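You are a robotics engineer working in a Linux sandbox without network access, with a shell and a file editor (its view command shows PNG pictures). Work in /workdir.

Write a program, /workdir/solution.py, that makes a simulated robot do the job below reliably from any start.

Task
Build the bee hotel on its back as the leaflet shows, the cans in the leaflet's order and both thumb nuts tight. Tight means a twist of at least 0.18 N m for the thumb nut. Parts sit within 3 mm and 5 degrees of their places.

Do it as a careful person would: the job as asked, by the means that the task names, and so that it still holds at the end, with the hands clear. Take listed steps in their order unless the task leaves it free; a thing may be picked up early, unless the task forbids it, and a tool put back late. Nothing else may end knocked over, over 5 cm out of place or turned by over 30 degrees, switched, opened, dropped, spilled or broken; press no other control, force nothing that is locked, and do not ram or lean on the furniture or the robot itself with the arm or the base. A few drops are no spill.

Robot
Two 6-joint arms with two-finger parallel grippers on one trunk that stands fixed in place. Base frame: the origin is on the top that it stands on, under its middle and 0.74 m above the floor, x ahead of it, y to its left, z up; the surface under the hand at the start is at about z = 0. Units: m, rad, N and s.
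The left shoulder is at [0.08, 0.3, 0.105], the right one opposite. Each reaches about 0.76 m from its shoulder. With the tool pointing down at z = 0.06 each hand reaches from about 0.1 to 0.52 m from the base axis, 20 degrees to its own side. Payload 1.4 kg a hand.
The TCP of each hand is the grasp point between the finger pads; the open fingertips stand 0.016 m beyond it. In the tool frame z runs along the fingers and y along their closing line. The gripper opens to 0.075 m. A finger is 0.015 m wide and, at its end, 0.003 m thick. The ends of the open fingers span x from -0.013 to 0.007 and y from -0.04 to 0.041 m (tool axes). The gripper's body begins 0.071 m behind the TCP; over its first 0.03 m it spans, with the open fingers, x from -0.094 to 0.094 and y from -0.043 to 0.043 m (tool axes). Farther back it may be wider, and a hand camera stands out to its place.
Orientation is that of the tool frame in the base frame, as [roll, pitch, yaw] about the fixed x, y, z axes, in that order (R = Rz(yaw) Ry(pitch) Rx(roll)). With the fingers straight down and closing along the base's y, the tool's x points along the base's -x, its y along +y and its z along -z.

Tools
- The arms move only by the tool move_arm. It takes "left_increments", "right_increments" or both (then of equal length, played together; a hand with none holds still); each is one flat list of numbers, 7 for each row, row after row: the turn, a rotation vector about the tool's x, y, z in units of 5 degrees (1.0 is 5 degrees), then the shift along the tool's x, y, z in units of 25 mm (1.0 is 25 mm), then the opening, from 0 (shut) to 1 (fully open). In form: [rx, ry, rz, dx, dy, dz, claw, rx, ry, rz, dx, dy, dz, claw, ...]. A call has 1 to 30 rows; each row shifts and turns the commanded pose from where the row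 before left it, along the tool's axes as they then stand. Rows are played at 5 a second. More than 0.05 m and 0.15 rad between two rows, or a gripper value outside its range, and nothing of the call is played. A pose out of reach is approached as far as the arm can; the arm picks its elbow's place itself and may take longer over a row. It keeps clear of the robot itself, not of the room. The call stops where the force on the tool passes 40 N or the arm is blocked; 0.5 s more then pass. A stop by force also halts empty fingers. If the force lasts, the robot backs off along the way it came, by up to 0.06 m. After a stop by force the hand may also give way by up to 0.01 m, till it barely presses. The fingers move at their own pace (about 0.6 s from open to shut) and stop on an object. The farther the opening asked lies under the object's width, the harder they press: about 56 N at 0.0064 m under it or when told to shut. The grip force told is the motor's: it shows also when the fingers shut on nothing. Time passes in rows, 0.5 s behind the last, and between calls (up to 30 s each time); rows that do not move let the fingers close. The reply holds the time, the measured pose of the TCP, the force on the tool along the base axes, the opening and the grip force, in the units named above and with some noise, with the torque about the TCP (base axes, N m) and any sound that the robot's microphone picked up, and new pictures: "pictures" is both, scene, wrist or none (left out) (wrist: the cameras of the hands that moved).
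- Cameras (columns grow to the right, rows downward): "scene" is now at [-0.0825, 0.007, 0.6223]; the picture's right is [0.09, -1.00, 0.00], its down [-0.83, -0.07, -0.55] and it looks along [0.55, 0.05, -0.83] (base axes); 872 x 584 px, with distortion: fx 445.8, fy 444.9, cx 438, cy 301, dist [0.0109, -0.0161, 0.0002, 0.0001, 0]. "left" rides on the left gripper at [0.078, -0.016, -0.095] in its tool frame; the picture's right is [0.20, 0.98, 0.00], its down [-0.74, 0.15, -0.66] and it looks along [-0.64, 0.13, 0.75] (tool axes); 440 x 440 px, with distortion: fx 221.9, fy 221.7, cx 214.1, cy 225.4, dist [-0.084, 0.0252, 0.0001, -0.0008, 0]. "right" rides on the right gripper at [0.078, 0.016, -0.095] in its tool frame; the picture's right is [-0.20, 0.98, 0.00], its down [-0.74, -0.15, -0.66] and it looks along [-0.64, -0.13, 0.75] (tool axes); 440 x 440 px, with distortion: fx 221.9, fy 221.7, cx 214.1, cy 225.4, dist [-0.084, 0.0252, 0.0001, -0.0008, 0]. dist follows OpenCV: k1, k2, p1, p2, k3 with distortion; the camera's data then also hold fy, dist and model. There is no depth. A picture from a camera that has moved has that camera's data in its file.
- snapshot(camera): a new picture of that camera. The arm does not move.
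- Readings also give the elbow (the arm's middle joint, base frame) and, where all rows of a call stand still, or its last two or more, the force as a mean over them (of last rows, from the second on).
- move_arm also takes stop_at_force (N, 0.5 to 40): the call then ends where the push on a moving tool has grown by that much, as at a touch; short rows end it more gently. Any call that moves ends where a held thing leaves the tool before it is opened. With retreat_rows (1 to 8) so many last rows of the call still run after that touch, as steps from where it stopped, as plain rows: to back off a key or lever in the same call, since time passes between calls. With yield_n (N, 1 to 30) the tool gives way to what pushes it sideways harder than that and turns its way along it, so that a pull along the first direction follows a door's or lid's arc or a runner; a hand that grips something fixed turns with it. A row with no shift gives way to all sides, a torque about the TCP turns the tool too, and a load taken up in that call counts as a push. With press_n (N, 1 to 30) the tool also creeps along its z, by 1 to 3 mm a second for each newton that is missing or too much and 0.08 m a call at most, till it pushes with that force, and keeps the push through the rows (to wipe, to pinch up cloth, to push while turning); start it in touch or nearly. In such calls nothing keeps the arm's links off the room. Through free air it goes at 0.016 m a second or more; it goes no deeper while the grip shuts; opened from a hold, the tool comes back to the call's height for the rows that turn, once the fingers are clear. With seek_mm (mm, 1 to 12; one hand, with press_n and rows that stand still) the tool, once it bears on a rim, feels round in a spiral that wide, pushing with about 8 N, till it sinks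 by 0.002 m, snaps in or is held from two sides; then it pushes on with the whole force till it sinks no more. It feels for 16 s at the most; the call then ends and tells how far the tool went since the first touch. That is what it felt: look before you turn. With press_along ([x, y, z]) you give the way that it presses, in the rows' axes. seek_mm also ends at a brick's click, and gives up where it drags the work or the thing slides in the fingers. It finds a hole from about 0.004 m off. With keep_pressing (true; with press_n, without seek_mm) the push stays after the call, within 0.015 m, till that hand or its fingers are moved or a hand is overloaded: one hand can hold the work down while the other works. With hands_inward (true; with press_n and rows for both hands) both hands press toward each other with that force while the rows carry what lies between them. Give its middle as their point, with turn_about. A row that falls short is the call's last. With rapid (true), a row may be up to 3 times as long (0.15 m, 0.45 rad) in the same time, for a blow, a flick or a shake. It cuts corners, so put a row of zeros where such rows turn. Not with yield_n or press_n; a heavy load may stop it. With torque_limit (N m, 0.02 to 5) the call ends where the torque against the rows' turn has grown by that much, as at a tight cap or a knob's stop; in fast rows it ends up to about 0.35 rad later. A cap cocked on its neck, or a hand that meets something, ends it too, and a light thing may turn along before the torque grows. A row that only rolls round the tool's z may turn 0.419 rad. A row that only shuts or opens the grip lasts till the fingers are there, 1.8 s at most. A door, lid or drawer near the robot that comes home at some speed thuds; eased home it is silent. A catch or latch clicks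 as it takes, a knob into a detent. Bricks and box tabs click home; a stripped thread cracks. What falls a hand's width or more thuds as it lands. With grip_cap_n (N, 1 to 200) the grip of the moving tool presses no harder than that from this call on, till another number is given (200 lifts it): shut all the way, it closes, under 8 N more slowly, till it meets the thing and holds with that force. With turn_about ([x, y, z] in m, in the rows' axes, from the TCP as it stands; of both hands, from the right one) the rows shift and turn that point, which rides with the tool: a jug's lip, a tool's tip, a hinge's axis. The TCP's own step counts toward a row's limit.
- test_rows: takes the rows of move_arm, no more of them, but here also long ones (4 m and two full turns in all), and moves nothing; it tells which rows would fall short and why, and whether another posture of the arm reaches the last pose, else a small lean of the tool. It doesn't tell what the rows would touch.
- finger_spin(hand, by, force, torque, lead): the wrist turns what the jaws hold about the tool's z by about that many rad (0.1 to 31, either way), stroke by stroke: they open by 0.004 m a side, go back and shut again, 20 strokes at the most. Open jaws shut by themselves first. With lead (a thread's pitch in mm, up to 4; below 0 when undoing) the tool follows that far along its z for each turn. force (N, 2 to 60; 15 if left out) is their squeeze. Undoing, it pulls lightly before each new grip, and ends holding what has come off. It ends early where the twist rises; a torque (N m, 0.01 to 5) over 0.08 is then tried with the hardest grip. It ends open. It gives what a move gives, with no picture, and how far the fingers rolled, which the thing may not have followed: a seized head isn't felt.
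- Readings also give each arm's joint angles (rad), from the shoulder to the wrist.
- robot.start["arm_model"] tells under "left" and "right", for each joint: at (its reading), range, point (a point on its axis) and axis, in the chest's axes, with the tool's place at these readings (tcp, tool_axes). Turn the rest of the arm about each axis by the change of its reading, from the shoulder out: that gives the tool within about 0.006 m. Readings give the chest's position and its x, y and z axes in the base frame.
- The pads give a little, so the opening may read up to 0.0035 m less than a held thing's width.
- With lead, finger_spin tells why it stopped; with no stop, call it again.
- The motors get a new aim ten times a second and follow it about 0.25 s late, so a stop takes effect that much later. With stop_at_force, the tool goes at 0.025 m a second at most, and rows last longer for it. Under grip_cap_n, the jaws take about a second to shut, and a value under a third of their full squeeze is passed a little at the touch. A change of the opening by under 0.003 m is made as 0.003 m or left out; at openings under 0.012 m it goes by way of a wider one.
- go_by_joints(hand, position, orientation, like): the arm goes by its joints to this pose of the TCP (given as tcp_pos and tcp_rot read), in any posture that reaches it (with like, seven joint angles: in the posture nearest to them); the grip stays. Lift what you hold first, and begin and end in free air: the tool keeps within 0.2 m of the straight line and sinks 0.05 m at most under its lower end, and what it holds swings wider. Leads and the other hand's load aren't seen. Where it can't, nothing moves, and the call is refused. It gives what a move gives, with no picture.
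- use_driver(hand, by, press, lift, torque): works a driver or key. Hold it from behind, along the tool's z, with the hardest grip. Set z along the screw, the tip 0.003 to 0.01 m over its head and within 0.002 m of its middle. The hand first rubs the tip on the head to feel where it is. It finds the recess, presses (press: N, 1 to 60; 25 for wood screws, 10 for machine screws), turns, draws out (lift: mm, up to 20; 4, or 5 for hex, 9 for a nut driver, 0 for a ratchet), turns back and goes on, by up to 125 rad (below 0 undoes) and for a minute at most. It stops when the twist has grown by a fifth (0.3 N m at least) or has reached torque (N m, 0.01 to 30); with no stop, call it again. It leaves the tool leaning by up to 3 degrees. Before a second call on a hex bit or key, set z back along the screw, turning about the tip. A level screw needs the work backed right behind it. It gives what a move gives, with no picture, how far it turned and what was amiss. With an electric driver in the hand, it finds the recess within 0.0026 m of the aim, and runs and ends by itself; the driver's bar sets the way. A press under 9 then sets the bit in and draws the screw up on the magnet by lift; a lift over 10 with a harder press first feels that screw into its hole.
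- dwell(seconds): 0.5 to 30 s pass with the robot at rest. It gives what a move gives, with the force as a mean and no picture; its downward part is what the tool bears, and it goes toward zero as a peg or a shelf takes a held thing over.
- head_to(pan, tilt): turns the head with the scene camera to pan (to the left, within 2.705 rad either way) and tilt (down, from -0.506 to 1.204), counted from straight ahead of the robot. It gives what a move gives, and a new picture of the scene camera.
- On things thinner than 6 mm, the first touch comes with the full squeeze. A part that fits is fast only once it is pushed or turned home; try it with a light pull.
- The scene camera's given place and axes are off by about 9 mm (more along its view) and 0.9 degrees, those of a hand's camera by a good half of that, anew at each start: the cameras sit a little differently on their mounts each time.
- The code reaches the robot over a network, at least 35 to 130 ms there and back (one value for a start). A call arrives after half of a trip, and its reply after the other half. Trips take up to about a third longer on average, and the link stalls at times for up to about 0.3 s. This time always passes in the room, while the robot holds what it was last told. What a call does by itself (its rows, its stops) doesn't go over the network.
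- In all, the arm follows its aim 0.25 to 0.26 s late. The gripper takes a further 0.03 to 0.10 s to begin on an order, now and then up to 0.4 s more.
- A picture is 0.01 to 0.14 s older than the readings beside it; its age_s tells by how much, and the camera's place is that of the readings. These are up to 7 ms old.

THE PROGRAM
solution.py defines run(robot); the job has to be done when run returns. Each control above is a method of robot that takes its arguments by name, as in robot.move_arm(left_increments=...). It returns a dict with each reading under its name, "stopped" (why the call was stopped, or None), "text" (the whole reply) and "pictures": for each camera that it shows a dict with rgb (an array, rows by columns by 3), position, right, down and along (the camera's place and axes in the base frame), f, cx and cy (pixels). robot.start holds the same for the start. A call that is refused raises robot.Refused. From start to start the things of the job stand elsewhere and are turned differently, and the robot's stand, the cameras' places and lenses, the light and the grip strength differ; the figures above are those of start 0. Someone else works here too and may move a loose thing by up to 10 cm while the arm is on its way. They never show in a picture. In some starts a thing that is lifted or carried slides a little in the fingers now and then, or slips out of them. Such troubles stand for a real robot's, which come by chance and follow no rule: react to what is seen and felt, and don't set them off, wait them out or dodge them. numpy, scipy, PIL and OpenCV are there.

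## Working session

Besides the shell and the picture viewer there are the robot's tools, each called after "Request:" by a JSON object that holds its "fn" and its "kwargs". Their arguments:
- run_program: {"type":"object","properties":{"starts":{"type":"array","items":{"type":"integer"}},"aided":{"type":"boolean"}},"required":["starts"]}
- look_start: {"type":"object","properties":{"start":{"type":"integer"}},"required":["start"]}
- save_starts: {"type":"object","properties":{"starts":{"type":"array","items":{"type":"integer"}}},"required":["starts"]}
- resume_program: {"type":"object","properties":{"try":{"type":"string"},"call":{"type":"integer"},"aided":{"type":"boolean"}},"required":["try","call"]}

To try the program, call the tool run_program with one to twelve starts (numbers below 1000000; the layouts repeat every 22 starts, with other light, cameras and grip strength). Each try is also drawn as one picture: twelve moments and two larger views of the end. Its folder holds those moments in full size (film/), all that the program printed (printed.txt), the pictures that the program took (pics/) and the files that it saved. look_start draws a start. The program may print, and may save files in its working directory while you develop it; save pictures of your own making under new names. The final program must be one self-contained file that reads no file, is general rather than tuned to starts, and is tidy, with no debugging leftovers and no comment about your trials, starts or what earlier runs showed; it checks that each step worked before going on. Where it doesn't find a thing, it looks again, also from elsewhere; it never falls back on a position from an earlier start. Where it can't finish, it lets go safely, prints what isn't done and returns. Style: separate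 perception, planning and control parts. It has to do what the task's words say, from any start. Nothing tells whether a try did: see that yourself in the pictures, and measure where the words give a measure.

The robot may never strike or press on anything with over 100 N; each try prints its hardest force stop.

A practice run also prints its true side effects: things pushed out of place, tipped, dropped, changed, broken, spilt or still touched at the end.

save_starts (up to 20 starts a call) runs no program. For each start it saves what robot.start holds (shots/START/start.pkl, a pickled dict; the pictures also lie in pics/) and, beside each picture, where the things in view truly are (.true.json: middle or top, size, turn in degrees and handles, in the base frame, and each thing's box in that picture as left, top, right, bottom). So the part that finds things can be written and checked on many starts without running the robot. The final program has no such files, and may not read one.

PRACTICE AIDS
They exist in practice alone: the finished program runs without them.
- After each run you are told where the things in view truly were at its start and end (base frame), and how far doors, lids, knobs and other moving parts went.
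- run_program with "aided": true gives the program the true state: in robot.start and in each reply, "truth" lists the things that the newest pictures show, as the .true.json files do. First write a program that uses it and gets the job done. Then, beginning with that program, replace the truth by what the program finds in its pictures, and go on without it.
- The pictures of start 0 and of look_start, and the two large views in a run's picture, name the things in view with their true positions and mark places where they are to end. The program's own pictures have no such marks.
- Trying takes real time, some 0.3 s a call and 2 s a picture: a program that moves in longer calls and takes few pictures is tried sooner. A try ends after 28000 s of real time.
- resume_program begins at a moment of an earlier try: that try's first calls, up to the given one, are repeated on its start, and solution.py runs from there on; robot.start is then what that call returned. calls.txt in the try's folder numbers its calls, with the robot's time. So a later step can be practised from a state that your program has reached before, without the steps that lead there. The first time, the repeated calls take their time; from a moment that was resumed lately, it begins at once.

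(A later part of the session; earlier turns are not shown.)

```bash
cd /workdir; cat src/h_plan.py src/i_control.py
```

```text
# ======================================================================================
# Planning: room round the things, grips and routes
# ======================================================================================

class Stuck(Exception):
    """The job cannot go on."""


class Setback(Exception):
    """A step has failed, and has to be planned afresh."""


def skin(solids, pitch):
    """Points about a pitch apart all over the faces of some solids."""
    points = [solid.corners for solid in solids]
    for solid in solids:
        for triangle in solid.corners[ConvexHull(solid.corners).simplices]:
            count = math.ceil(1.5 * np.ptp(triangle, axis=0).max() / pitch) + 1
            shares = np.array([(i, j, count - i - j) for i in range(count + 1) for j in range(count + 1 - i)])
            points.append(shares @ triangle / count)
    points = np.vstack(points)
    first = np.unique(np.round(points / pitch), axis=0, return_index=True)[1]
    return points[np.union1d(first, np.arange(sum(len(solid.corners) for solid in solids)))]


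HOUSING = skin(gripper_solids(FULL_OPENING)[4:], 60)


@functools.lru_cache(maxsize=None)
def gripper_skin(opening):
    """Points on the fingertips, and on the rest of the hand that faces the work."""
    solids = gripper_solids(opening)
    body = np.vstack([skin(solids[2:4], 13), skin(solids[4:], 18)])
    return skin(solids[:2], 6), body[body[:, 2] > -125]


@functools.lru_cache(maxsize=None)
def thing_skin(kind):
    points = skin(kind.shape.solids, float(np.clip(np.ptp(kind.shape.corners(), axis=0).max() / 12, 6, 9)))
    return points[points[:, 2] < 0.3 * kind.height + 6]


class Room:
    """The heights of all that stands on the table, each grown sideways by several margins."""

    MARGINS = np.array([0, 1, 2, 3, 5, 8, 12, 18])
    CORNER, SIZE = np.array([-150, -800]), np.array([900, 1600])

    def __init__(self, world, without=()):
        heights = np.zeros(self.SIZE, np.uint8)
        placed = [(solid, np.eye(4)) for solid in FIXTURES]
        placed += [(solid, thing.pose()) for thing in world.things
                   if thing not in without and not isinstance(thing.parent, Tool) for solid in thing.kind.shape.solids]
        for solid, pose in placed:
            self.raise_to(heights, solid, pose)
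        layers = [heights]
        for step in np.diff(self.MARGINS):
            layers.append(cv2.dilate(layers[-1], cv2.getStructuringElement(cv2.MORPH_ELLIPSE, (2 * step + 1,) * 2)))
        self.layers = np.stack(layers, -1).reshape(-1, len(layers))

    def raise_to(self, heights, solid, pose):
        corners = apply(pose, solid.corners)
        cells = np.clip(np.round(corners[:, :2] - self.CORNER), 0, self.SIZE - 1).astype(np.int32)
        low, high = cells.min(0), cells.max(0) + 1
        mask = np.zeros(high - low, np.uint8)
        cv2.fillConvexPoly(mask, cv2.convexHull(np.ascontiguousarray((cells - low)[:, ::-1])), 1)
        x, y = np.ogrid[low[0]:high[0], low[1]:high[1]]
        top = np.full(mask.shape, min(corners[:, 2].max(), 255))
        for a, b, c, d in solid.planes @ inverse(pose):
            if c > 0.3:
                top = np.minimum(top, -(a * (x + self.CORNER[0]) + b * (y + self.CORNER[1]) + d) / c)
        window = heights[low[0]:high[0], low[1]:high[1]]
        np.maximum(window, (np.maximum(top, 0) + 0.5).astype(np.uint8) * mask, out=window)

    def around(self, poses, points, upward=1.0):
        """For each pose, the margin that its points keep; upward scales the margin from below. -1 if they touch."""
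        points = (points @ np.swapaxes(poses[..., :3, :3], -1, -2) + poses[..., None, :3, 3]).astype(np.float32)
        cells = np.clip(points[..., :2] - (self.CORNER - 0.5), 0, self.SIZE - 1).astype(np.int32)
        heights = self.layers[cells[..., 0] * self.SIZE[1] + cells[..., 1]]
        kept = ((points[..., 2:] - heights).min(-2) >= upward * self.MARGINS).sum(-1)
        return np.r_[-1, self.MARGINS][kept]

    def headroom(self, kind, pose, margin):
        """How far a part has to rise from a pose until it has this margin all round."""
        rises = np.arange(0, 130, 2.0)
        poses = np.array([shifted(pose, (rise + 1) * UP) for rise in rises])
        return rises[np.argmax(self.around(poses, thing_skin(kind), 0.0) >= margin)]

    def for_hand(self, poses, opening, upward=1.0):
        tips, body = gripper_skin(round(opening))
        return self.around(poses, tips, upward), self.around(poses, body)


def hand_pose(place, heading, pitch):
    """The fingers point down, leaning by pitch towards the heading, which the camera faces too."""
    return pose_of(turn([0, 0, heading]) @ turn([0, -pitch, 0]) @ np.diag([-1.0, 1, -1]), place)


def grip_on(kind, hold, pitch):
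    """The tool in a thing's axes, with the fingertips as deep as its kind takes."""
    x, y, heading = hold
    pinch = 5.0 if kind.depth < 13 else 7.0
    height = kind.height - kind.depth + pinch * math.cos(pitch) + 7.5 * abs(math.sin(pitch))
    return hand_pose((x, y, height), heading, pitch) @ pose_of(None, (pinch - FINGERTIP) * UP)


def approach_opening(kind):
    return min(FULL_OPENING, kind.width + 12)


def pads_on(kind):
    """Where the fingers meet a part, in the tool's axes."""
    return np.array([(0, -kind.width / 2, 10), (0, kind.width / 2, 10)])


def release_opening(kind):
    return kind.width + 5.5


@dataclass(eq=False)
class Seat:
    """Where a part belongs, and how far it goes down from the rim to get there. No owner means the table."""
    owner: Thing
    local: np.ndarray
    depth: float = 0.0
    part: Thing = None
    tight: bool = False

    def pose(self):
        return self.owner.pose() @ self.local if self.owner else self.local


@dataclass(eq=False)
class Move:
    hand: str
    grip: np.ndarray    # the tool in the part's axes
    cost: float
    part: Thing = None
    seat: Seat = None


class Planner:
    PITCHES = np.array([-24, -12, 0, 6, 12, 18, 24, 30, 35]) * DEG
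    SPARE = 0.025       # the least distance of a joint from its limits
    FAIR = 6.0          # a move that costs more is worth a change of grip

    def __init__(self, world):
        self.world, self.failed = world, []

    def costs(self, room, hand, poses, opening, rise):
        """What it costs to work with the tool at each pose and to leave it straight up; infinite where it cannot."""
        tool, costs = self.world.tools[hand], np.full(poses.shape[:-2], np.inf)
        joints, spare = tool.joints_for(np.stack([poses, level_pose(0, 0, rise) @ poses]))
        joints, spare = joints[0], spare.min(0)
        reached = spare > self.SPARE
        if reached.any():
            tips, body = room.for_hand(poses[reached], opening, 0.0)
            crowding = np.interp(tips, (0, 1, 3, 5), (12, 5, 1, 0)) + np.interp(body, (3, 8, 12, 18), (8, 2, 0.5, 0))
            costs[reached] = np.where((tips < 0) | (body < 3), np.inf, crowding) + np.interp(
                spare[reached], (self.SPARE, 0.06, 0.12), (3, 0.7, 0)) + 0.15 * joints[reached, 5] ** 2
            costs[reached] += self.elbow_room(hand, joints[reached])
        return costs

    def elbow_room(self, hand, joints):
        """What it costs to bring the gripper so close to its own upper arm, and to the other arm's."""
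        tools, gaps = self.world.tools[hand].linkage.forward(joints), []
        for arm, posture, margin in ((hand, joints, 0), (other_hand(hand), self.parked(other_hand(hand)), 42)):
            poses = np.linalg.inv(self.world.tools[arm].linkage.frames(posture)[..., 1, :, :]) @ tools
            points = HOUSING @ poses[:, :3, :3].transpose(0, 2, 1) + poses[:, None, :3, 3]
            gaps.append(self.world.links[arm][1][1].distance(points).min(1) - margin)
        return np.where(np.minimum(*gaps) < 3, np.inf, np.interp(np.minimum(*gaps), (3, 12, 25), (8, 2, 0)))

    def grips(self, kind):
        """All grips, by hold and pitch, and then by the turns that leave the part the same."""
        grips = np.array([grip_on(kind, hold, pitch) for hold in kind.holds for pitch in self.PITCHES])
        return kind.turns() @ grips[:, None]

    def pick_costs(self, room, kind, pose, sunk=0.0):
        """For each hand, the cost of each grip."""
        return {hand: self.costs(room, hand, pose @ self.grips(kind), approach_opening(kind), max(sunk + 8, 22))
                for hand in HANDS}

    def place_costs(self, room, kind, seat):
        rise = room.headroom(kind, seat.pose(), 4) + 6
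        poses = shifted(seat.pose(), 1.5 * UP) @ self.grips(kind)
        return {hand: self.with_twist(kind, self.costs(room, hand, poses, release_opening(kind), rise)) for hand in HANDS}

    @staticmethod
    def with_twist(kind, costs):
        """The costs by turn, for a part that has to be turned on clockwise from there."""
        return np.max([np.roll(costs, steps, -1) for steps in range(round(kind.twist / TURN_STEP) + 1)], 0)

    def distrust(self, part, hand):
        """An extra cost for the grips that are like one that has failed on this part."""
        grips, costs = self.grips(part.kind), 0.0
        for move in self.failed:
            if move.part is part and move.hand == hand:
                cosines = ((grips[..., :3, :3] * move.grip[:3, :3]).sum((-1, -2)) - 1) / 2
                costs = costs + 0.5 + 4 * np.exp(8 * (cosines - 1))
        return costs

    def best_move(self, kind, picks, places):
        """The hand and the grip that suit both ends of a move best."""
        leaning = np.tile((self.PITCHES / (20 * DEG)) ** 2, len(kind.holds))
        totals = np.array([picks[hand] + (places[hand].min(1) + leaning)[:, None] for hand in HANDS])
        hand, *grip = np.unravel_index(totals.argmin(), totals.shape)
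        return Move(HANDS[hand], self.grips(kind)[tuple(grip)], totals.min())

    def table_seats(self, room, kind):
        """Free places between the arms, where a part can change hands."""
        yaws = np.arange(0, kind.period - 0.1, 30 * DEG) if kind.period else [0.0]
        poses = level_poses([(*place, yaw) for place in grid(110, 410, -220, 260, 20).reshape(-1, 2) for yaw in yaws])
        kept = room.around(level_pose(0, 0, 1) @ poses, thing_skin(kind), 0.0)
        free = np.random.default_rng(0).permutation(np.flatnonzero(kept >= 18))
        return [Seat(None, poses[index]) for index in free[:120]]

    def onward(self, room, kind, stop, places):
        """The cost of taking a part from a stop on the table to its seat."""
        return self.best_move(kind, self.pick_costs(room, kind, stop.pose()), places).cost

    def next_move(self, parts, seats):
        """Shares the parts out among the seats, and gives the next move: straight there, or by way of the table."""
        kind, room = parts[0].kind, Room(self.world)
        picks = [{hand: costs + self.distrust(part, hand)
                  for hand, costs in self.pick_costs(room, kind, part.pose(), part.sunk()).items()} for part in parts]
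        places = [self.place_costs(room, kind, seat) for seat in seats]
        moves = [[self.best_move(kind, pick, place) for place in places] for pick in picks]
        costs = np.array([[min(move.cost, 30) for move in row] for row in moves])
        pairs = sorted(zip(*linear_sum_assignment(costs ** 2)), key=lambda pair: (costs[pair] > self.FAIR, -costs[pair]))
        for i, j in pairs:
            best = replace(moves[i][j], part=parts[i], seat=seats[j])
            if best.cost > self.FAIR:
                for stop in self.table_seats(Room(self.world, [parts[i]]), kind):
                    first = self.best_move(kind, picks[i], self.pick_costs(room, kind, stop.pose()))
                    if first.cost + 3 < best.cost:
                        cost = first.cost + 3 + self.onward(room, kind, stop, places[j])
                        best = replace(first, cost=cost, part=parts[i], seat=stop) if cost < best.cost else best
            if best.cost < np.inf:
                return best
        raise Setback(f"no hand can bring the {kind.name} to its place")

    def stop_for(self, hand, seat):
        """A place on the table for the held part, from which it can go on to its seat."""
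        room, kind = Room(self.world), self.world.tools[hand].held.kind
        places, stops = self.place_costs(room, kind, seat), self.table_seats(room, kind)
        costs = [self.turn_at(room, hand, stop)[1] + min(self.onward(room, kind, stop, places), 50) for stop in stops]
        if min(costs, default=np.inf) == np.inf:
            raise Stuck(f"there is no place to put the {kind.name} down")
        return stops[np.argmin(costs)]

    def turn_at(self, room, hand, seat):
        """The turn of the held part in its seat that suits the hand best."""
        part = self.world.tools[hand].held
        turns = part.kind.turns()
        poses = shifted(seat.pose(), 4 * UP) @ turns @ inverse(part.local)
        costs = self.costs(room, hand, poses, release_opening(part.kind) - 2, room.headroom(part.kind, seat.pose(), 4) + 1)
        costs = self.with_twist(part.kind, costs)
        return turns[costs.argmin()], costs.min()

    def sweep(self, nut):
        """The best way to turn a nut: a hand, its grip, and the headings at which a stroke begins and ends."""
        room, best, least = Room(self.world, [nut]), None, np.inf
        poses = level_pose(*nut.pose()[:2, 3], WALL + ROOF_THICKNESS) @ self.grips(NUT)
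        for hand in HANDS:
            costs = self.costs(room, hand, poses, approach_opening(NUT), THREAD + 18)
            for steps in range(2, 13):
                totals = (np.max([np.roll(costs, step, -1) for step in range(steps + 1)], 0)
                          + (self.PITCHES[:, None] / (20 * DEG)) ** 2 + 24 / steps)
                pitch, first = np.unravel_index(totals.argmin(), totals.shape)
                if totals.min() < least:
                    grip = grip_on(NUT, NUT.holds[0], self.PITCHES[pitch])
                    best, least = (hand, grip, first * TURN_STEP, (first - steps) * TURN_STEP), totals.min()
        if best is None:
            raise Stuck("no hand can turn the thumb nut")
        return best

    def reachable(self, hand, pose, pivot):
        """Joints for a pose, leaned outwards about a point of the tool as little as the arm needs; None if that fails."""
        tool, point = self.world.tools[hand], apply(pose, pivot)
        axis = np.cross(unit((pose[:3, 3] - tool.linkage.base) * (1, 1, 0)), UP)
        leaned = np.tile(pose, (31, 1, 1))
        leaned[:, :3, :3] = Rotation.from_rotvec(np.outer(np.arange(31) * 1.5 * DEG, axis)).as_matrix() @ pose[:3, :3]
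        leaned[:, :3, 3] = point - leaned[:, :3, :3] @ pivot
        joints, spare = tool.joints_for(leaned)
        return joints[np.argmax(spare > 0.02)] if (spare > 0.02).any() else None

    def lowest_point(self, hand):
        """The middle of the held part's foot, or of the fingertips, in the tool's axes."""
        part = self.world.tools[hand].held
        return part.local[:3, 3] if part else FINGERTIP * UP

    def leg_cost(self, room, hand, start, end):
        """The length of a straight move of the joints, plus a toll wherever it comes close to something."""
        tool = self.world.tools[hand]
        length = np.abs((end - start) * (420, 350, 300, 200, 150, 90)).max()
        poses = tool.pose_at(np.linspace(start, end, 2 + int(length / 6)))
        tips, body = room.for_hand(poses, tool.opening)
        kept = np.minimum(tips, body)
        if tool.held:
            kept = np.minimum(kept, room.around(poses @ tool.held.local, thing_skin(tool.held.kind)))
        return length + np.interp(kept, (-1, 0, 3, 8, 12, 18), (3000, 500, 120, 30, 8, 0)).sum()

    def route(self, room, hand, goal):
        """Joint postures that lead from where the arm is to the goal, round and over the things."""
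        tool, pivot = self.world.tools[hand], self.lowest_point(hand)

        def detours(joints):
            pose = tool.pose_at(joints)
            inward = unit((tool.linkage.base - pose[:3, 3]) * (1, 1, 0))
            room_inward = max(0.0, np.linalg.norm((tool.linkage.base - pose[:3, 3])[:2]) - 230)
            moves = [(up, min(back, room_inward)) for up, back in ((25, 0), (50, 0), (80, 0), (115, 0), (50, 50), (90, 70), (130, 140))]
            vias = [self.reachable(hand, shifted(pose, up * UP + back * inward), pivot) for up, back in moves]
            return [(0.0, joints)] + [(self.leg_cost(room, hand, joints, via), via) for via in vias if via is not None]

        start, best, least = tool.joints(), None, np.inf
        if self.leg_cost(room, hand, start, goal) < 60:
            return [goal]
        pairs = sorted(itertools.product(detours(start), detours(goal)), key=lambda pair: pair[0][0] + pair[1][0])
        for (first_cost, first), (last_cost, last) in pairs:
            if first_cost + last_cost + 300 * abs(first[0] - last[0]) < least:
                cost = first_cost + last_cost + self.leg_cost(room, hand, first, last)
                if cost < least:
                    best, least = [first, last, goal], cost
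        note("route", hand, least)  #dev
        return best

    def parked(self, hand):
        """A posture that is out of the other arm's way and out of the scene camera's view."""
        linkage, heading = self.world.tools[hand].linkage, (65 if hand == "left" else -65) * DEG
        place = linkage.base + (230 * math.cos(heading), 230 * math.sin(heading), 175)
        return linkage.solve(hand_pose(place, heading, 0))[0]

    def viewpoint(self, room, hand, point, roll=0.0, distance=130.0):
        """Joints from which the hand's camera sees a point beyond the fingertips, with the wrist rolled; None if none."""
        tool = self.world.tools[hand]
        heading = math.atan2(*(point - tool.linkage.base)[1::-1])
        options = list(itertools.product((0, 12, 24, 36), (-60, -25, 10, -110), (1.0, 1.3, 0.8), (0, -0.4, 0.4)))
        poses = np.array([pose_of(turn([0, 0, heading]) @ turn([0, -lean * DEG, 0]), point)
                          @ hand_pose((0, 0, 0), roll + extra, 0) @ pose_of(None, (-ahead, 0, -distance * scale))
                          for lean, ahead, scale, extra in options])
        joints, spare = tool.joints_for(poses)
        good = (spare > 0.04) & (np.minimum(*room.for_hand(level_pose(0, 0, -15) @ poses, tool.opening)) >= 18)
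        return joints[good.argmax()] if good.any() else None


# ======================================================================================
# Control: moving the soft arms to where they are truly wanted
# ======================================================================================

class Link:
    """Passes calls to the robot, and their replies to the world."""

    def __init__(self, robot, world):
        self.robot, self.world = robot, world

    def call(self, name, **arguments):
        reply = getattr(self.robot, name)(**arguments)
        note("call", name, arguments, reply)  #dev
        return reply, self.world.take(reply)

    def picture(self, camera):
        return self.call("snapshot", camera=camera)[1][camera]

    def turn_head(self, pan, tilt):
        self.call("head_to", pan=pan, tilt=tilt)
        return self.picture("scene")


class Arm:
    """One arm. Its joints stick within a band round their command, so each command leads by that band."""

    FRICTION = np.array([0.31, 0.32, 0.66, 0.38, 0.44, 0.31]) * DEG
    RUBBING = np.array([0, 0.06, 0, 0, 0, 0]) * DEG                 # more friction per N m
    GIVE = np.array([0.2, 0.17, 0.23, 0.21, 0.24, 0.13]) * DEG      # steps this small need only part of the lead
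    DROOP = np.array([0, 0.07, 0.14, 0.04, 0, 0]) * DEG
    SOFTNESS = np.array([0, 0.5, 0.5, 2, 2, 0]) * DEG               # per N m of a load

    def __init__(self, link, hand, start):
        self.link, self.hand, self.tool = link, hand, link.world.tools[hand]
        self.command, self.opening = read_pose(start, hand), FULL_OPENING
        self.bias, self.touching = np.zeros(6), False

    def commands_for(self, path):
        """The joint commands that bring the arm through true joint postures, and the readings to expect."""
        tool, readings = self.tool, path - self.tool.error(path)
        steps, lag = np.diff(np.vstack([tool.reading, readings]), axis=0), tool.lag
        for reading, step in zip(readings, steps):
            lag = np.clip(lag - 2 * step, -tool.BACKLASH, tool.BACKLASH)
            reading += tool.lag - lag
        steps = np.diff(np.vstack([tool.reading, readings]), axis=0)
        lead = (self.FRICTION + self.RUBBING * np.abs(tool.torques(path))) * np.tanh(steps / self.GIVE)
        commands = readings + lead + self.bias - self.DROOP - self.SOFTNESS * tool.torques(path, 0.0)
        return np.clip(commands, tool.linkage.low + 0.003, tool.linkage.high - 0.003), readings

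    def learn(self, wanted):
        """Shifts later commands by some of what the last one fell short."""
        short = wanted - self.tool.reading
        gain = np.interp(np.abs(short), (0.3 * DEG, 0.8 * DEG), (0.08, 0.5))
        self.bias = np.clip(0.95 * self.bias + gain * short, -0.7 * DEG, 0.7 * DEG)

    def send(self, poses, **options):
        """Plays rows through commanded poses of the tool; gives the last reply."""
        rows = []
        for pose in poses:
            parts = math.ceil(max(1e-9, *np.linalg.norm(twist_between(self.command, pose).reshape(2, 3), axis=1) / (0.14, 45)))
            for left in range(parts, 0, -1):
                step = twist_between(self.command, pose) / left
                rows.append([*(step[:3] / (5 * DEG)), *(step[3:] / 25), self.opening / FULL_OPENING])
                self.command = twisted(self.command, step)
        for first in range(0, len(rows), 30):
            flat = [float(value) for row in rows[first:first + 30] for value in row]
            reply = self.link.call("move_arm", **{f"{self.hand}_increments": flat}, **options)[0]
            if reply["stopped"] or any("out of reach" in key for key in reply):
                self.command = read_pose(reply, self.hand)
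                break
        return reply

    def follow(self, path):
        """Goes through true joint postures, one a row."""
        commands, readings = self.commands_for(np.array(path))
        start = self.tool.reading  #dev
        reply = self.send(self.tool.linkage.forward(commands))
        note("follow", self, readings[-1] - start, readings[-1] - self.tool.reading)  #dev
        return reply

    def travel(self, postures):
        """Moves the joints from posture to posture, easing in and out of each."""
        path, here = [], self.tool.joints()
        for posture in postures:
            length = np.abs((posture - here) * (420, 350, 300, 220, 220, 200)).max()
            if length > 0.01:
                shares = np.linspace(0, 1, 2 + int(length / 32 + math.sqrt(length / 30)))[1:]
                path += [here + (posture - here) * (0.5 * share + 0.5 * share ** 2 * (3 - 2 * share)) for share in shares]
            here = posture
        return self.follow(path or [here])

    def line(self, goal, step=8.0):
        """Moves the tool along a straight line to a true pose."""
        here = self.tool.pose()
        twist = twist_between(here, goal)
        count = math.ceil(max(np.linalg.norm(twist[3:]) / step, np.linalg.norm(twist[:3]) / 0.08, 1e-9))
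        poses = np.array([twisted(here, twist * (index + 1) / count) for index in range(count)])
        return self.follow(self.tool.joints_for(poses)[0])

    def nudge(self, goal, free=True):
        """A short step to a true pose. It goes by the joints, which is the most exact way."""
        (command,), (reading,) = self.commands_for(self.tool.joints_for(goal[None])[0])
        pose = self.tool.linkage.forward(command)
        start = self.tool.reading  #dev
        try:
            reply = self.link.call("go_by_joints", hand=self.hand, position=(pose[:3, 3] / 1000).tolist(),
                                   orientation=Rotation.from_matrix(pose[:3, :3]).as_euler("xyz").tolist(),
                                   like=np.insert(command, 2, 0).tolist())[0]
            self.command = read_pose(reply, self.hand) if reply["stopped"] else pose
        except self.link.robot.Refused as refusal:
            note("refused", str(refusal))  #dev
            reply = self.send([pose])
        short = self.tool.pose()[2, 3] - goal[2, 3]
        self.touching = reply[f"{self.hand}_contact_force"][2] + 9.81 * self.tool.load() > 4 and short > 0.8
        if free and not self.touching and not reply["stopped"]:
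            self.learn(reading)
        note("follow", self, reading - start, reading - self.tool.reading)  #dev
        return reply

    def miss(self, goal, points):
        """How far the worst of some points of the tool lies sideways from where it should be, and how far above."""
        offsets = apply(self.tool.pose(), points) - apply(goal, points)
        return np.linalg.norm(offsets[:, :2], axis=1).max(), offsets[:, 2].mean()

    def settle(self, goal, points, tolerance, tries=4):
        """Nudges until the points lie within tolerance sideways or the tool touches; gives whether that came about."""
        for _ in range(tries):
            self.nudge(goal)
            sideways, upward = self.miss(goal, points)
            note("settle", self, sideways, upward)  #dev
            if self.touching or (sideways < tolerance and abs(upward) < 1.2 + tolerance):
                return True
        return False

    def set_fingers(self, opening, **options):
        self.opening = opening
        return self.send([self.command] * 2, **options)
```

```bash
cd /workdir; cat src/f_world.py src/g_scene.py
```

```text
# ======================================================================================
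# Perception: one Kalman filter holds where every thing, camera and hand truly is
# ======================================================================================

def spread(turns, shifts):
    """The covariance of a twist from its deviations, in degrees and mm."""
    return np.diag(np.r_[np.broadcast_to(turns, 3) * DEG, np.broadcast_to(shifts, 3)] ** 2)


class Belief:
    """The joint covariance of all estimates, each of which owns a slice of it."""

    def __init__(self):
        self.covariance = np.zeros((0, 0))
        self.owners = []

    def enrol(self, owner, covariance):
        span = slice(len(self.covariance), len(self.covariance) + len(covariance))
        self.covariance = np.pad(self.covariance, (0, len(covariance)))
        self.covariance[span, span] = covariance
        self.owners.append(owner)
        return span

    def reset(self, span, covariance):
        self.covariance[span], self.covariance[:, span] = 0, 0
        self.covariance[span, span] = covariance

    def loosen(self, span, covariance):
        self.covariance[span, span] += covariance

    def fade(self, span, kept, deviations):
        """Keeps only a share of what is known about some estimates."""
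        self.covariance[span] *= kept[:, None]
        self.covariance[:, span] *= kept
        self.loosen(span, np.diag((1 - kept ** 2) * deviations ** 2))

    def relative(self, origin, node):
        """The pose of node in origin's axes, and its twist for a change of each estimate."""
        if origin is None:
            return node.placed()
        (start, start_slopes), (end, end_slopes) = origin.placed(), node.placed()
        pose = inverse(start) @ end
        return pose, end_slopes - adjoint(inverse(pose)) @ start_slopes

    def doubt(self, slopes):
        return slopes @ self.covariance @ slopes.T

    def fuse(self, slopes, floor, information, pull):
        """Takes in a measurement of a twist, in information form; floor is its own further scatter."""
        link = self.covariance @ slopes.T
        gain = link @ np.linalg.inv(np.eye(len(floor)) + information @ (slopes @ link + floor))
        change = gain @ pull
        self.covariance -= gain @ information @ link.T
        self.covariance = (self.covariance + self.covariance.T) / 2
        for owner in self.owners:
            owner.correct(change[owner.span])


class Node:
    """Something with an estimated pose in its parent's axes; no parent means the base frame."""

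    def __init__(self, belief, parent, local, covariance):
        self.belief, self.parent, self.local = belief, parent, local
        self.span = belief.enrol(self, covariance)

    def correct(self, twist):
        self.local = twisted(self.local, twist)

    def pose(self):
        return self.parent.pose() @ self.local if self.parent else self.local

    def placed(self):
        """The pose in the base frame, and its twist for a change of each estimate."""
        pose, slopes = self.local, np.zeros((6, len(self.belief.covariance)))
        if self.parent:
            above, slopes = self.parent.placed()
            pose, slopes = above @ pose, adjoint(inverse(pose)) @ slopes
        slopes[:, self.span] += np.eye(6)
        return pose, slopes

    def put(self, parent, local, covariance):
        """Starts the estimate afresh."""
        self.parent, self.local = parent, local
        self.belief.reset(self.span, covariance)

    def attach(self, parent):
        """Keeps the estimate, but lets it ride with another parent."""
        self.local, slopes = self.belief.relative(parent, self)
        self.parent, covariance = parent, self.belief.covariance
        covariance[self.span] = slopes @ covariance
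        covariance[:, self.span] = covariance @ slopes.T


class Tool:
    """Where a hand truly is: its reading, plus the joints' offsets, sag and backlash."""

    MASSES = np.array([1.3, 1.0, 0.45, 0.4, 0.7])                       # kg, from the upper arm to the gripper
    SAG = np.array([0, 0.055, 0.03, 0.26, 0.45, 0]) * DEG               # per N m
    PLAY = np.array([0, 0, 0, 0.16, 0.05, 0]) * DEG                     # towards the load
    BACKLASH = np.array([0.15, 0.055, 0.03, 0.05, 0.12, 0.04]) * DEG    # against the last motion
    DRIFT = np.array([0.06, 0.08, 0.08, 0.12, 0.1, 0.1]) * DEG          # changes slowly with the posture
    SLACK = np.array([0.04, 0.03, 0.03, 0.045, 0.045, 0.04]) * DEG      # new with each move

    def __init__(self, belief, linkage, root):
        self.belief, self.linkage, self.root = belief, linkage, root
        self.values = np.r_[np.zeros(6), self.SAG, self.PLAY, np.zeros(12)]
        offsets = np.array([0.8, 0.8, 0.8, 1.7, 1.5, 2.5]) * DEG
        self.span = belief.enrol(self, np.diag(np.r_[offsets, self.SAG * 0.4, self.PLAY * 0.6, self.DRIFT, self.SLACK] ** 2))
        self.reading, self.lag, self.opening = linkage.home, np.zeros(6), FULL_OPENING
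        self.held, self.known = None, None

    def correct(self, change):
        self.values, self.known = self.values + change, None

    def follow(self, read_pose, opening):
        """Takes in a new reading."""
        reading = self.linkage.solve(read_pose)[0]
        step = reading - self.reading
        kept = np.repeat(np.exp(-np.abs(step).max() / np.array([0.6, 0.004])), 6)
        self.values[-12:] *= kept
        self.belief.fade(slice(self.span.stop - 12, self.span.stop), kept, np.r_[self.DRIFT, self.SLACK])
        self.lag = np.clip(self.lag - step, -self.BACKLASH, self.BACKLASH)
        self.reading, self.opening, self.known = reading, opening, None

    def torques(self, joints, links=1.0):
        """What the weights of the links and of the load do to each joint, in N m."""
        tool, (pivots, axes) = self.linkage.forward(joints), self.linkage.hinges(joints)
        on_tool = np.array([(-30, 0, -90, 1), (0, 0, 25, 1)]) @ np.swapaxes(tool[..., :3, :], -1, -2)
        centres = np.concatenate([(pivots[..., 1:3, :] + pivots[..., 2:4, :]) / 2, pivots[..., 4:, :], on_tool], -2)
        masses = np.r_[links * self.MASSES, self.load()] * np.triu(np.ones((6, 6)), -1)
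        arms = masses @ centres - masses.sum(1)[:, None] * pivots
        return (np.cross(arms, -0.00981 * UP) * axes).sum(-1)

    def load(self):
        return self.held.kind.mass if self.held else 0.0

    def features(self, joints):
        torques = self.torques(joints)
        ones = np.ones_like(torques)
        return np.stack([ones, torques, np.tanh(torques / 0.05), ones, ones], -2)

    def error(self, joints):
        """What the joints truly stand beyond their readings."""
        return (self.features(joints) * self.values.reshape(5, 6)).sum(-2) + self.lag

    def joints(self):
        return self.reading + self.error(self.reading)

    def joints_for(self, poses):
        """The true joints for each true pose of the tool, and how far their readings stay within range."""
        joints, margin = self.linkage.solve(inverse(self.root.pose()) @ poses)
        readings = joints - self.error(joints)
        spare = np.minimum(readings - self.linkage.low, self.linkage.high - readings).min(-1)
        return joints, np.where(margin > -1, spare, -1)

    def pose_at(self, joints):
        return self.root.pose() @ self.linkage.forward(joints)

    def pose(self):
        return self.placed()[0]

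    def placed(self):
        if self.known is None:
            joints = self.joints()
            own = self.linkage.jacobian(joints) @ np.hstack([np.diag(row) for row in self.features(self.reading)])
            self.known = self.linkage.forward(joints), own
        (local, own), (above, slopes) = self.known, self.root.placed()
        slopes = adjoint(inverse(local)) @ slopes
        slopes[:, self.span] += own
        return above @ local, slopes


# ======================================================================================
# Perception: the things on the table, kept up to date from every picture
# ======================================================================================

TABLE_AREA = (-20, 650, -750, 850)
PICTURE_FLOOR = spread(0.06, 0.15)


def read_pose(reply, hand):
    rotation = Rotation.from_euler("xyz", reply[f"{hand}_tcp_rot"]).as_matrix()
    return pose_of(rotation, np.array(reply[f"{hand}_tcp_pos"]) * 1000)


class Thing(Node):
    def __init__(self, belief, kind, parent, local, covariance):
        super().__init__(belief, parent, local, covariance)
        self.kind, self.fitted = kind, False

    def top(self):
        return apply(self.pose(), self.kind.height * UP)

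    def at_pinch(self, covariance):
        """A held thing's covariance, from one that is given at the fingertips in the tool's axes."""
        slopes = adjoint(inverse(self.local) @ pose_of(None, 10 * UP))
        return slopes @ covariance @ slopes.T

    def leeway(self):
        """The covariance of a small, unnoticed move: in the fingers, in its seat or over the table."""
        if isinstance(self.parent, Tool):
            return self.at_pinch(spread((0.3, 3, 0.3), (1.5, 0.3, 2)))
        if self.parent:
            return spread((1.5, 1.5, 0.7 if self.kind.period else 0.01), (1, 1, 2.5))
        return spread((0.01, 0.01, 2 if self.kind.period else 0.01), (4, 4, 0.01))

    def root(self):
        """What stands on the table and carries this thing."""
        return self.parent.root() if isinstance(self.parent, Thing) else self

    def sunk(self):
        """How deep it stands in its holder."""
        return max(0.0, self.parent.top()[2] - self.pose()[2, 3]) if isinstance(self.parent, Thing) else 0.0

    def rides_on(self, other):
        return self.parent is other or (isinstance(self.parent, Thing) and self.parent.rides_on(other))


@dataclass
class Sighting:
    kind: Kind
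    colour: float
    fit: Fit
    pose: np.ndarray    # in the base frame

    @property
    def merit(self):
        """By how much it passes the limits for its kind."""
        colour, edges = self.colour - self.kind.least[0], self.fit.score - self.kind.least[1]
        return min(colour + edges, 0.1 + 2 * min(colour, edges))


class World:
    """All that the robot believes about itself and the things."""

    def __init__(self, start):
        self.belief = belief = Belief()
        trunk = Node(belief, None, pose_of(turn([0, -1.1 * DEG, 0]), -2.7 * UP), spread((0.4, 0.7, 0.01), (0.05, 0.05, 3)))
        self.head = Node(belief, None, View("scene", start["pictures"]["scene"]).read_pose, spread(0.05, 0.3))
        self.head_angles = start["head pan, tilt"]
        self.cameras = {"scene": Node(belief, self.head, np.eye(4), spread(0.7, 7))}
        self.tools, self.links, self.tints, self.things = {}, {}, {}, []
        for hand in HANDS:
            tool = Tool(belief, Linkage(start, hand), Node(belief, trunk, np.eye(4), spread(0.1, 3)))
            mount = inverse(read_pose(start, hand)) @ View(hand, start["pictures"][hand]).read_pose
            self.tools[hand], self.links[hand] = tool, arm_solids(tool.linkage)
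            self.cameras[hand] = Node(belief, tool, mount, spread(0.4, 4.5))

    def take(self, reply):
        """Takes in the readings of a reply, and gives its pictures."""
        for hand, tool in self.tools.items():
            if f"{hand}_tcp_pos" in reply:
                tool.follow(read_pose(reply, hand), reply[f"{hand}_gripper_width"] * 1000)
        views = {camera: View(camera, picture) for camera, picture in (reply.get("pictures") or {}).items()}
        if "scene" in views and np.abs(views["scene"].read_pose - self.head.local)[:3, :3].max() > 0.02:
            self.head.put(None, views["scene"].read_pose, spread(0.08, 0.5))
        return views

    def all_of(self, kind):
        return [thing for thing in self.things if thing.kind is kind]

    def one(self, kind):
        return next(iter(self.all_of(kind)), None)

    def missing(self):
        return [kind for kind in ON_THE_TABLE if len(self.all_of(kind)) < kind.count]

    def blockers(self, camera, without=()):
        """What may hide a thing from a camera: (solid, its pose in the camera's axes, margin)."""
        to_camera = inverse(self.cameras[camera].pose())
        blockers = [(solid, to_camera, 3) for solid in FIXTURES]
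        for hand, tool in self.tools.items():
            gripper, pose = gripper_solids(round(tool.opening)), to_camera @ tool.pose()
            if hand == camera:
                blockers += [(solid, pose, 1.2) for solid in gripper[:-1]]
            else:
                frames = to_camera @ tool.root.pose() @ tool.linkage.frames(tool.joints())
                blockers += [(solid, pose, 8) for solid in gripper]
                blockers += [(solid, frames[link], 8) for link, solid in self.links[hand]]
        for thing in self.things:
            if thing not in without:
                pose = to_camera @ thing.pose()
                blockers += [(solid, pose, -0.2) for solid in thing.kind.shape.solids]
        return blockers

    def fuse(self, origin, node, fit, floor=PICTURE_FLOOR):
        expected, slopes = self.belief.relative(origin, node)
        self.belief.fuse(slopes, floor, fit.information, fit.information @ twist_between(expected, fit.pose) + fit.pull)

    def constrain(self, origin, node, pose, covariance):
        """Takes in what is known without a picture about the pose of node in origin's axes."""
        information = np.linalg.inv(covariance)
        self.fuse(origin, node, Fit(pose, information, np.zeros(6), 1.0, 0.0, 0), np.zeros((6, 6)))

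    def grasp(self, hand, part):
        """The fingers have shut on a part: it rides with the tool now, square between them."""
        tool = self.tools[hand]
        part.attach(tool)
        tool.held = part
        self.belief.loosen(part.span, part.at_pinch(spread((1.2, 1.0, 2.0 if part.kind.period else 0.01), (0.6, 1.5, 0.4))))
        grip = inverse(part.local)
        across = unit(grip[:3, 1] * (1, 1, 0))
        x, y, heading = min(part.kind.holds, key=lambda hold: np.linalg.norm(hold[:2] - grip[:2, 3]))
        if part.kind.period:
            face = np.array([-math.sin(heading), math.cos(heading), 0])
            across = face * np.sign(face @ across)
        squared = turn(np.cross(grip[:3, 1], across)) @ grip[:3, :3]
        grip = pose_of(squared, grip[:3, 3] - across * (across @ (grip[:3, 3] - (x, y, 0))))
        slopes = adjoint(inverse(grip))
        information = slopes.T @ np.diag(1 / np.array([0.5 * DEG, 1e3, 0.3 * DEG if part.kind.period else 1e3, 1e3, 0.5, 1e3]) ** 2) @ slopes
        self.fuse(tool, part, Fit(inverse(grip), information, np.zeros(6), 1.0, 0.0, 0))

    def release(self, hand, owner):
        tool = self.tools[hand]
        part, tool.held = tool.held, None
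        part.attach(owner)
        self.belief.loosen(part.span, spread((0.7, 0.7, 0.5 if part.kind.period else 0.01), (0.8, 0.8, 1.5)))

    def lose(self, hand):
        """The held part has fallen, nobody knows where; gives its kind."""
        tool = self.tools[hand]
        part, tool.held = tool.held, None
        self.things.remove(part)
        return part.kind

    def sink(self, nut, depth):
        """A nut has been turned, and should have gone so far down its stud."""
        nut.local = shifted(nut.local, -depth * UP)
        self.belief.loosen(nut.span, spread(0.01, (0.01, 0.01, 0.1 + 0.5 * depth)))

    def settle(self, part, local=None):
        """A part stands flat in its seat, or else on the table."""
        if local is None:
            local = level_pose(*part.local[:2, 3], 0, yaw_of(part.local))
            self.constrain(None, part, local, spread((0.05, 0.05, 100), (100, 100, 0.15)))
        else:
            self.constrain(part.parent, part, local, spread((0.3, 0.3, 0.6 if part.kind.period else 100), (1.0, 1.0, 0.3)))

    def touch(self, part, owner, point, height):
        """A point of a held part has met something at this height in its owner's axes."""
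        self.belief.loosen(part.span, 0.5 * part.leeway())
        pose, slopes = self.belief.relative(owner, part)
        slope = np.r_[np.cross(point, pose[2, :3]), pose[2, :3]] / 0.7
        miss = (height - apply(pose, point)[2]) / 0.7
        self.belief.fuse(slopes, np.zeros((6, 6)), np.outer(slope, slope), slope * miss)

    def see_fingers(self, view):
        """Learns from its fingers where a hand's camera sits."""
        camera, tool = self.cameras[view.camera], self.tools[view.camera]
        expected, slopes = self.belief.relative(camera, tool)
        floor = spread(0.15, 0.8)
        fit = best_fit(view, finger_shape(view.camera, tool.opening), expected, self.belief.doubt(slopes) + floor, [])
        note("fingers", view, fit)  #dev
        if fit and fit.score > 0.6 and fit.surprise < 30:
            self.fuse(camera, tool, fit, floor)

    def see(self, view, thing, leeways=(1,)):
        """Fits a thing near where it is believed, with more and more leeway if need be. None if it is out of sight."""
        camera, shape = self.cameras[view.camera], thing.kind.shape
        expected, slopes = self.belief.relative(camera, thing)
        prior, blockers = self.belief.doubt(slopes) + PICTURE_FLOOR, self.blockers(view.camera, [thing])
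        fit, granted = best_fit(view, shape, expected, prior, blockers), 0
        if fit is None:
            return None
        note(thing, view, fit, expected)  #dev
        least = min(0.85 * thing.kind.least[1], 0.47)
        for leeway in leeways:
            if fit.count >= 30 and (fit.score < 0.62 or fit.surprise > 20):
                looser = best_fit(view, shape, expected, prior + leeway ** 2 * thing.leeway(), blockers, 30)
                note(thing, view, looser, expected, "loose", leeway)  #dev
                gain = -0.01 if fit.surprise > 25 else 0.1 + 0.02 * leeway
                if looser and looser.score > max(least + 0.08, fit.score + gain):
                    fit, granted = looser, leeway
        if fit.score < least or fit.surprise > 40:
            return False if fit.count >= 30 else None
        self.belief.loosen(thing.span, granted ** 2 * thing.leeway())
        self.fuse(camera, thing, fit)
        return True

    def see_all(self, view, without=()):
        """Refines every thing on the table that shows well; gives those that should show and do not."""
        eye = self.cameras[view.camera].pose()[:3, 3]
        near = [thing for thing in self.things if thing.parent is None and thing not in without
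                and (view.camera == "scene" or np.linalg.norm(thing.top() - eye) < 420)]
        return [thing for thing in sorted(near, key=lambda thing: ON_THE_TABLE.index(thing.kind)
                                          if thing.kind in ON_THE_TABLE else 99)
                if self.see(view, thing) is False]

    def whole_shape(self, kind, thing=None):
        """The shape with what stands in it: now, or at first if the thing is yet to be found."""
        if thing:
            riders = [(other.kind.shape, inverse(thing.pose()) @ other.pose()) for other in self.things if other.rides_on(thing)]
        else:
            riders = [(part.shape, pose_of(None, place)) for part, place in kind.contents]
        return kind.shape.with_contents(riders) if riders else kind.shape

    def sightings(self, view, kind, thing=None, area=TABLE_AREA):
        """Where a kind of thing seems to stand in a view, best first, leaving out places that are taken."""
        own = [other for other in self.things if thing and (other is thing or other.rides_on(thing))]
        blockers, shape = self.blockers(view.camera, own), self.whole_shape(kind, thing)
        camera, slopes = self.cameras[view.camera].placed()
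        search, found = Search(view, camera, blockers), []
        if view.table_tint is None:
            tint = search.table_tint()
            view.table_tint = self.tints[view.camera] = self.tints.get(view.camera) if tint is None else np.float32(tint)
        if view.table_tint is None:
            return found
        yaws = (-0.6, 0.6) if kind is LEAFLET else (0, kind.period)
        lateral = spread((0.3, 1, 3), (10, 10, 2)) if kind is LEAFLET else spread((0.3, 0.3, 3 if kind.period else 0.01), (4, 4, 0.5))
        for colour, pose in search.candidates(shape, np.eye(4), yaws, area, kind.count + 3):
            if colour > 0.7 * kind.least[0] and self.is_free(shape, pose, own):
                expected = inverse(camera) @ pose
                prior = lateral + self.belief.doubt(adjoint(inverse(expected)) @ slopes) * np.outer(*[[1, 1, 0, 0, 0, 1]] * 2)
                fit = best_fit(view, shape, expected, prior, blockers)
                if fit:
                    found.append(Sighting(kind, colour, fit, camera @ fit.pose))
        note("sightings", view, kind, found)  #dev
        return sorted(found, key=lambda sighting: -sighting.merit)

    def is_free(self, shape, pose, without=()):
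        """Whether a shape at this pose keeps out of the other things."""
        cores = apply(pose, [solid.centre for solid in shape.solids]) * (1, 1, 0) + 5 * UP
        others = [(solid, np.eye(4)) for solid in FIXTURES[:2]]
        others += [(solid, thing.pose()) for thing in self.things if thing not in without and thing.kind is not LEAFLET
                   for solid in thing.kind.shape.solids]
        return all(solid.distance(apply(inverse(place), cores)).min() > 6 for solid, place in others)

    def adopt(self, view, sighting, thing=None):
        """Enters a sighting as a new thing, or as the new place of a known one."""
        kind, pose = sighting.kind, level_pose(*sighting.pose[:2, 3], 0, yaw_of(sighting.pose))
        doubt = spread((0.05, 0.05, 10 if kind.period else 0.01), (30, 30, 0.15))
        if kind is LEAFLET:
            doubt += spread((0, 1, 0), (0, 0, 2))
        if thing:
            thing.put(None, pose, doubt)
        else:
            thing = Thing(self.belief, kind, None, pose, doubt)
            self.things += [thing] + [Thing(self.belief, part, thing, pose_of(None, place), spread(0.4, 0.4))
                                      for part, place in kind.contents]
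        note("adopt", view, thing, sighting)  #dev
        self.fuse(self.cameras[view.camera], thing, sighting.fit, spread(0.5, 1.5))
        return thing

    def discover(self, view, least_merit):
        """Adds the missing things that a view shows well enough."""
        for kind in self.missing():
            for sighting in self.sightings(view, kind):
                if (sighting.merit > least_merit and len(self.all_of(kind)) < kind.count
                        and self.is_free(kind.shape, sighting.pose)):
                    self.adopt(view, sighting)

    def find_again(self, view, thing, reach):
        """Searches round the place where a thing has last been."""
        x, y = thing.pose()[:2, 3]
        found = self.sightings(view, thing.kind, thing, (x - reach, x + reach, y - reach, y + reach))
        if found and found[0].merit > 0:
            self.adopt(view, found[0], thing)
        return bool(found and found[0].merit > 0)

    def can_order(self, view):
        """The cans' colours from left to right as the leaflet draws them, if this view shows that."""
        search = Search(view, self.cameras[view.camera].pose(), self.blockers(view.camera, [self.one(LEAFLET)]))
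        for area in ((75, 138, 18, 52), (130, 185, 106, 142)):
            places = grid(*area, 1.0).reshape(-1, 2)
            pixels, visible = search.visible(apply(self.one(LEAFLET).pose(), on_leaflet(places)))
            red, green, blue = np.log(sample(view.image, pixels) + 6).T
            marks = {"red": red - np.maximum(green, blue), "yellow": np.minimum(red, green) - blue, "blue": blue - red}
            if visible.all():
                middles = {}
                for colour, mark in marks.items():
                    best = np.argsort(-mark)[:25]
                    middles[colour] = np.median(places[best, 0])
                order = sorted(middles, key=lambda colour: -middles[colour])
                gaps = -np.diff([middles[colour] for colour in order])
                note("order", view, middles)  #dev
                if gaps.min() > 8 and gaps.max() < 22:
                    return order
        return None
```

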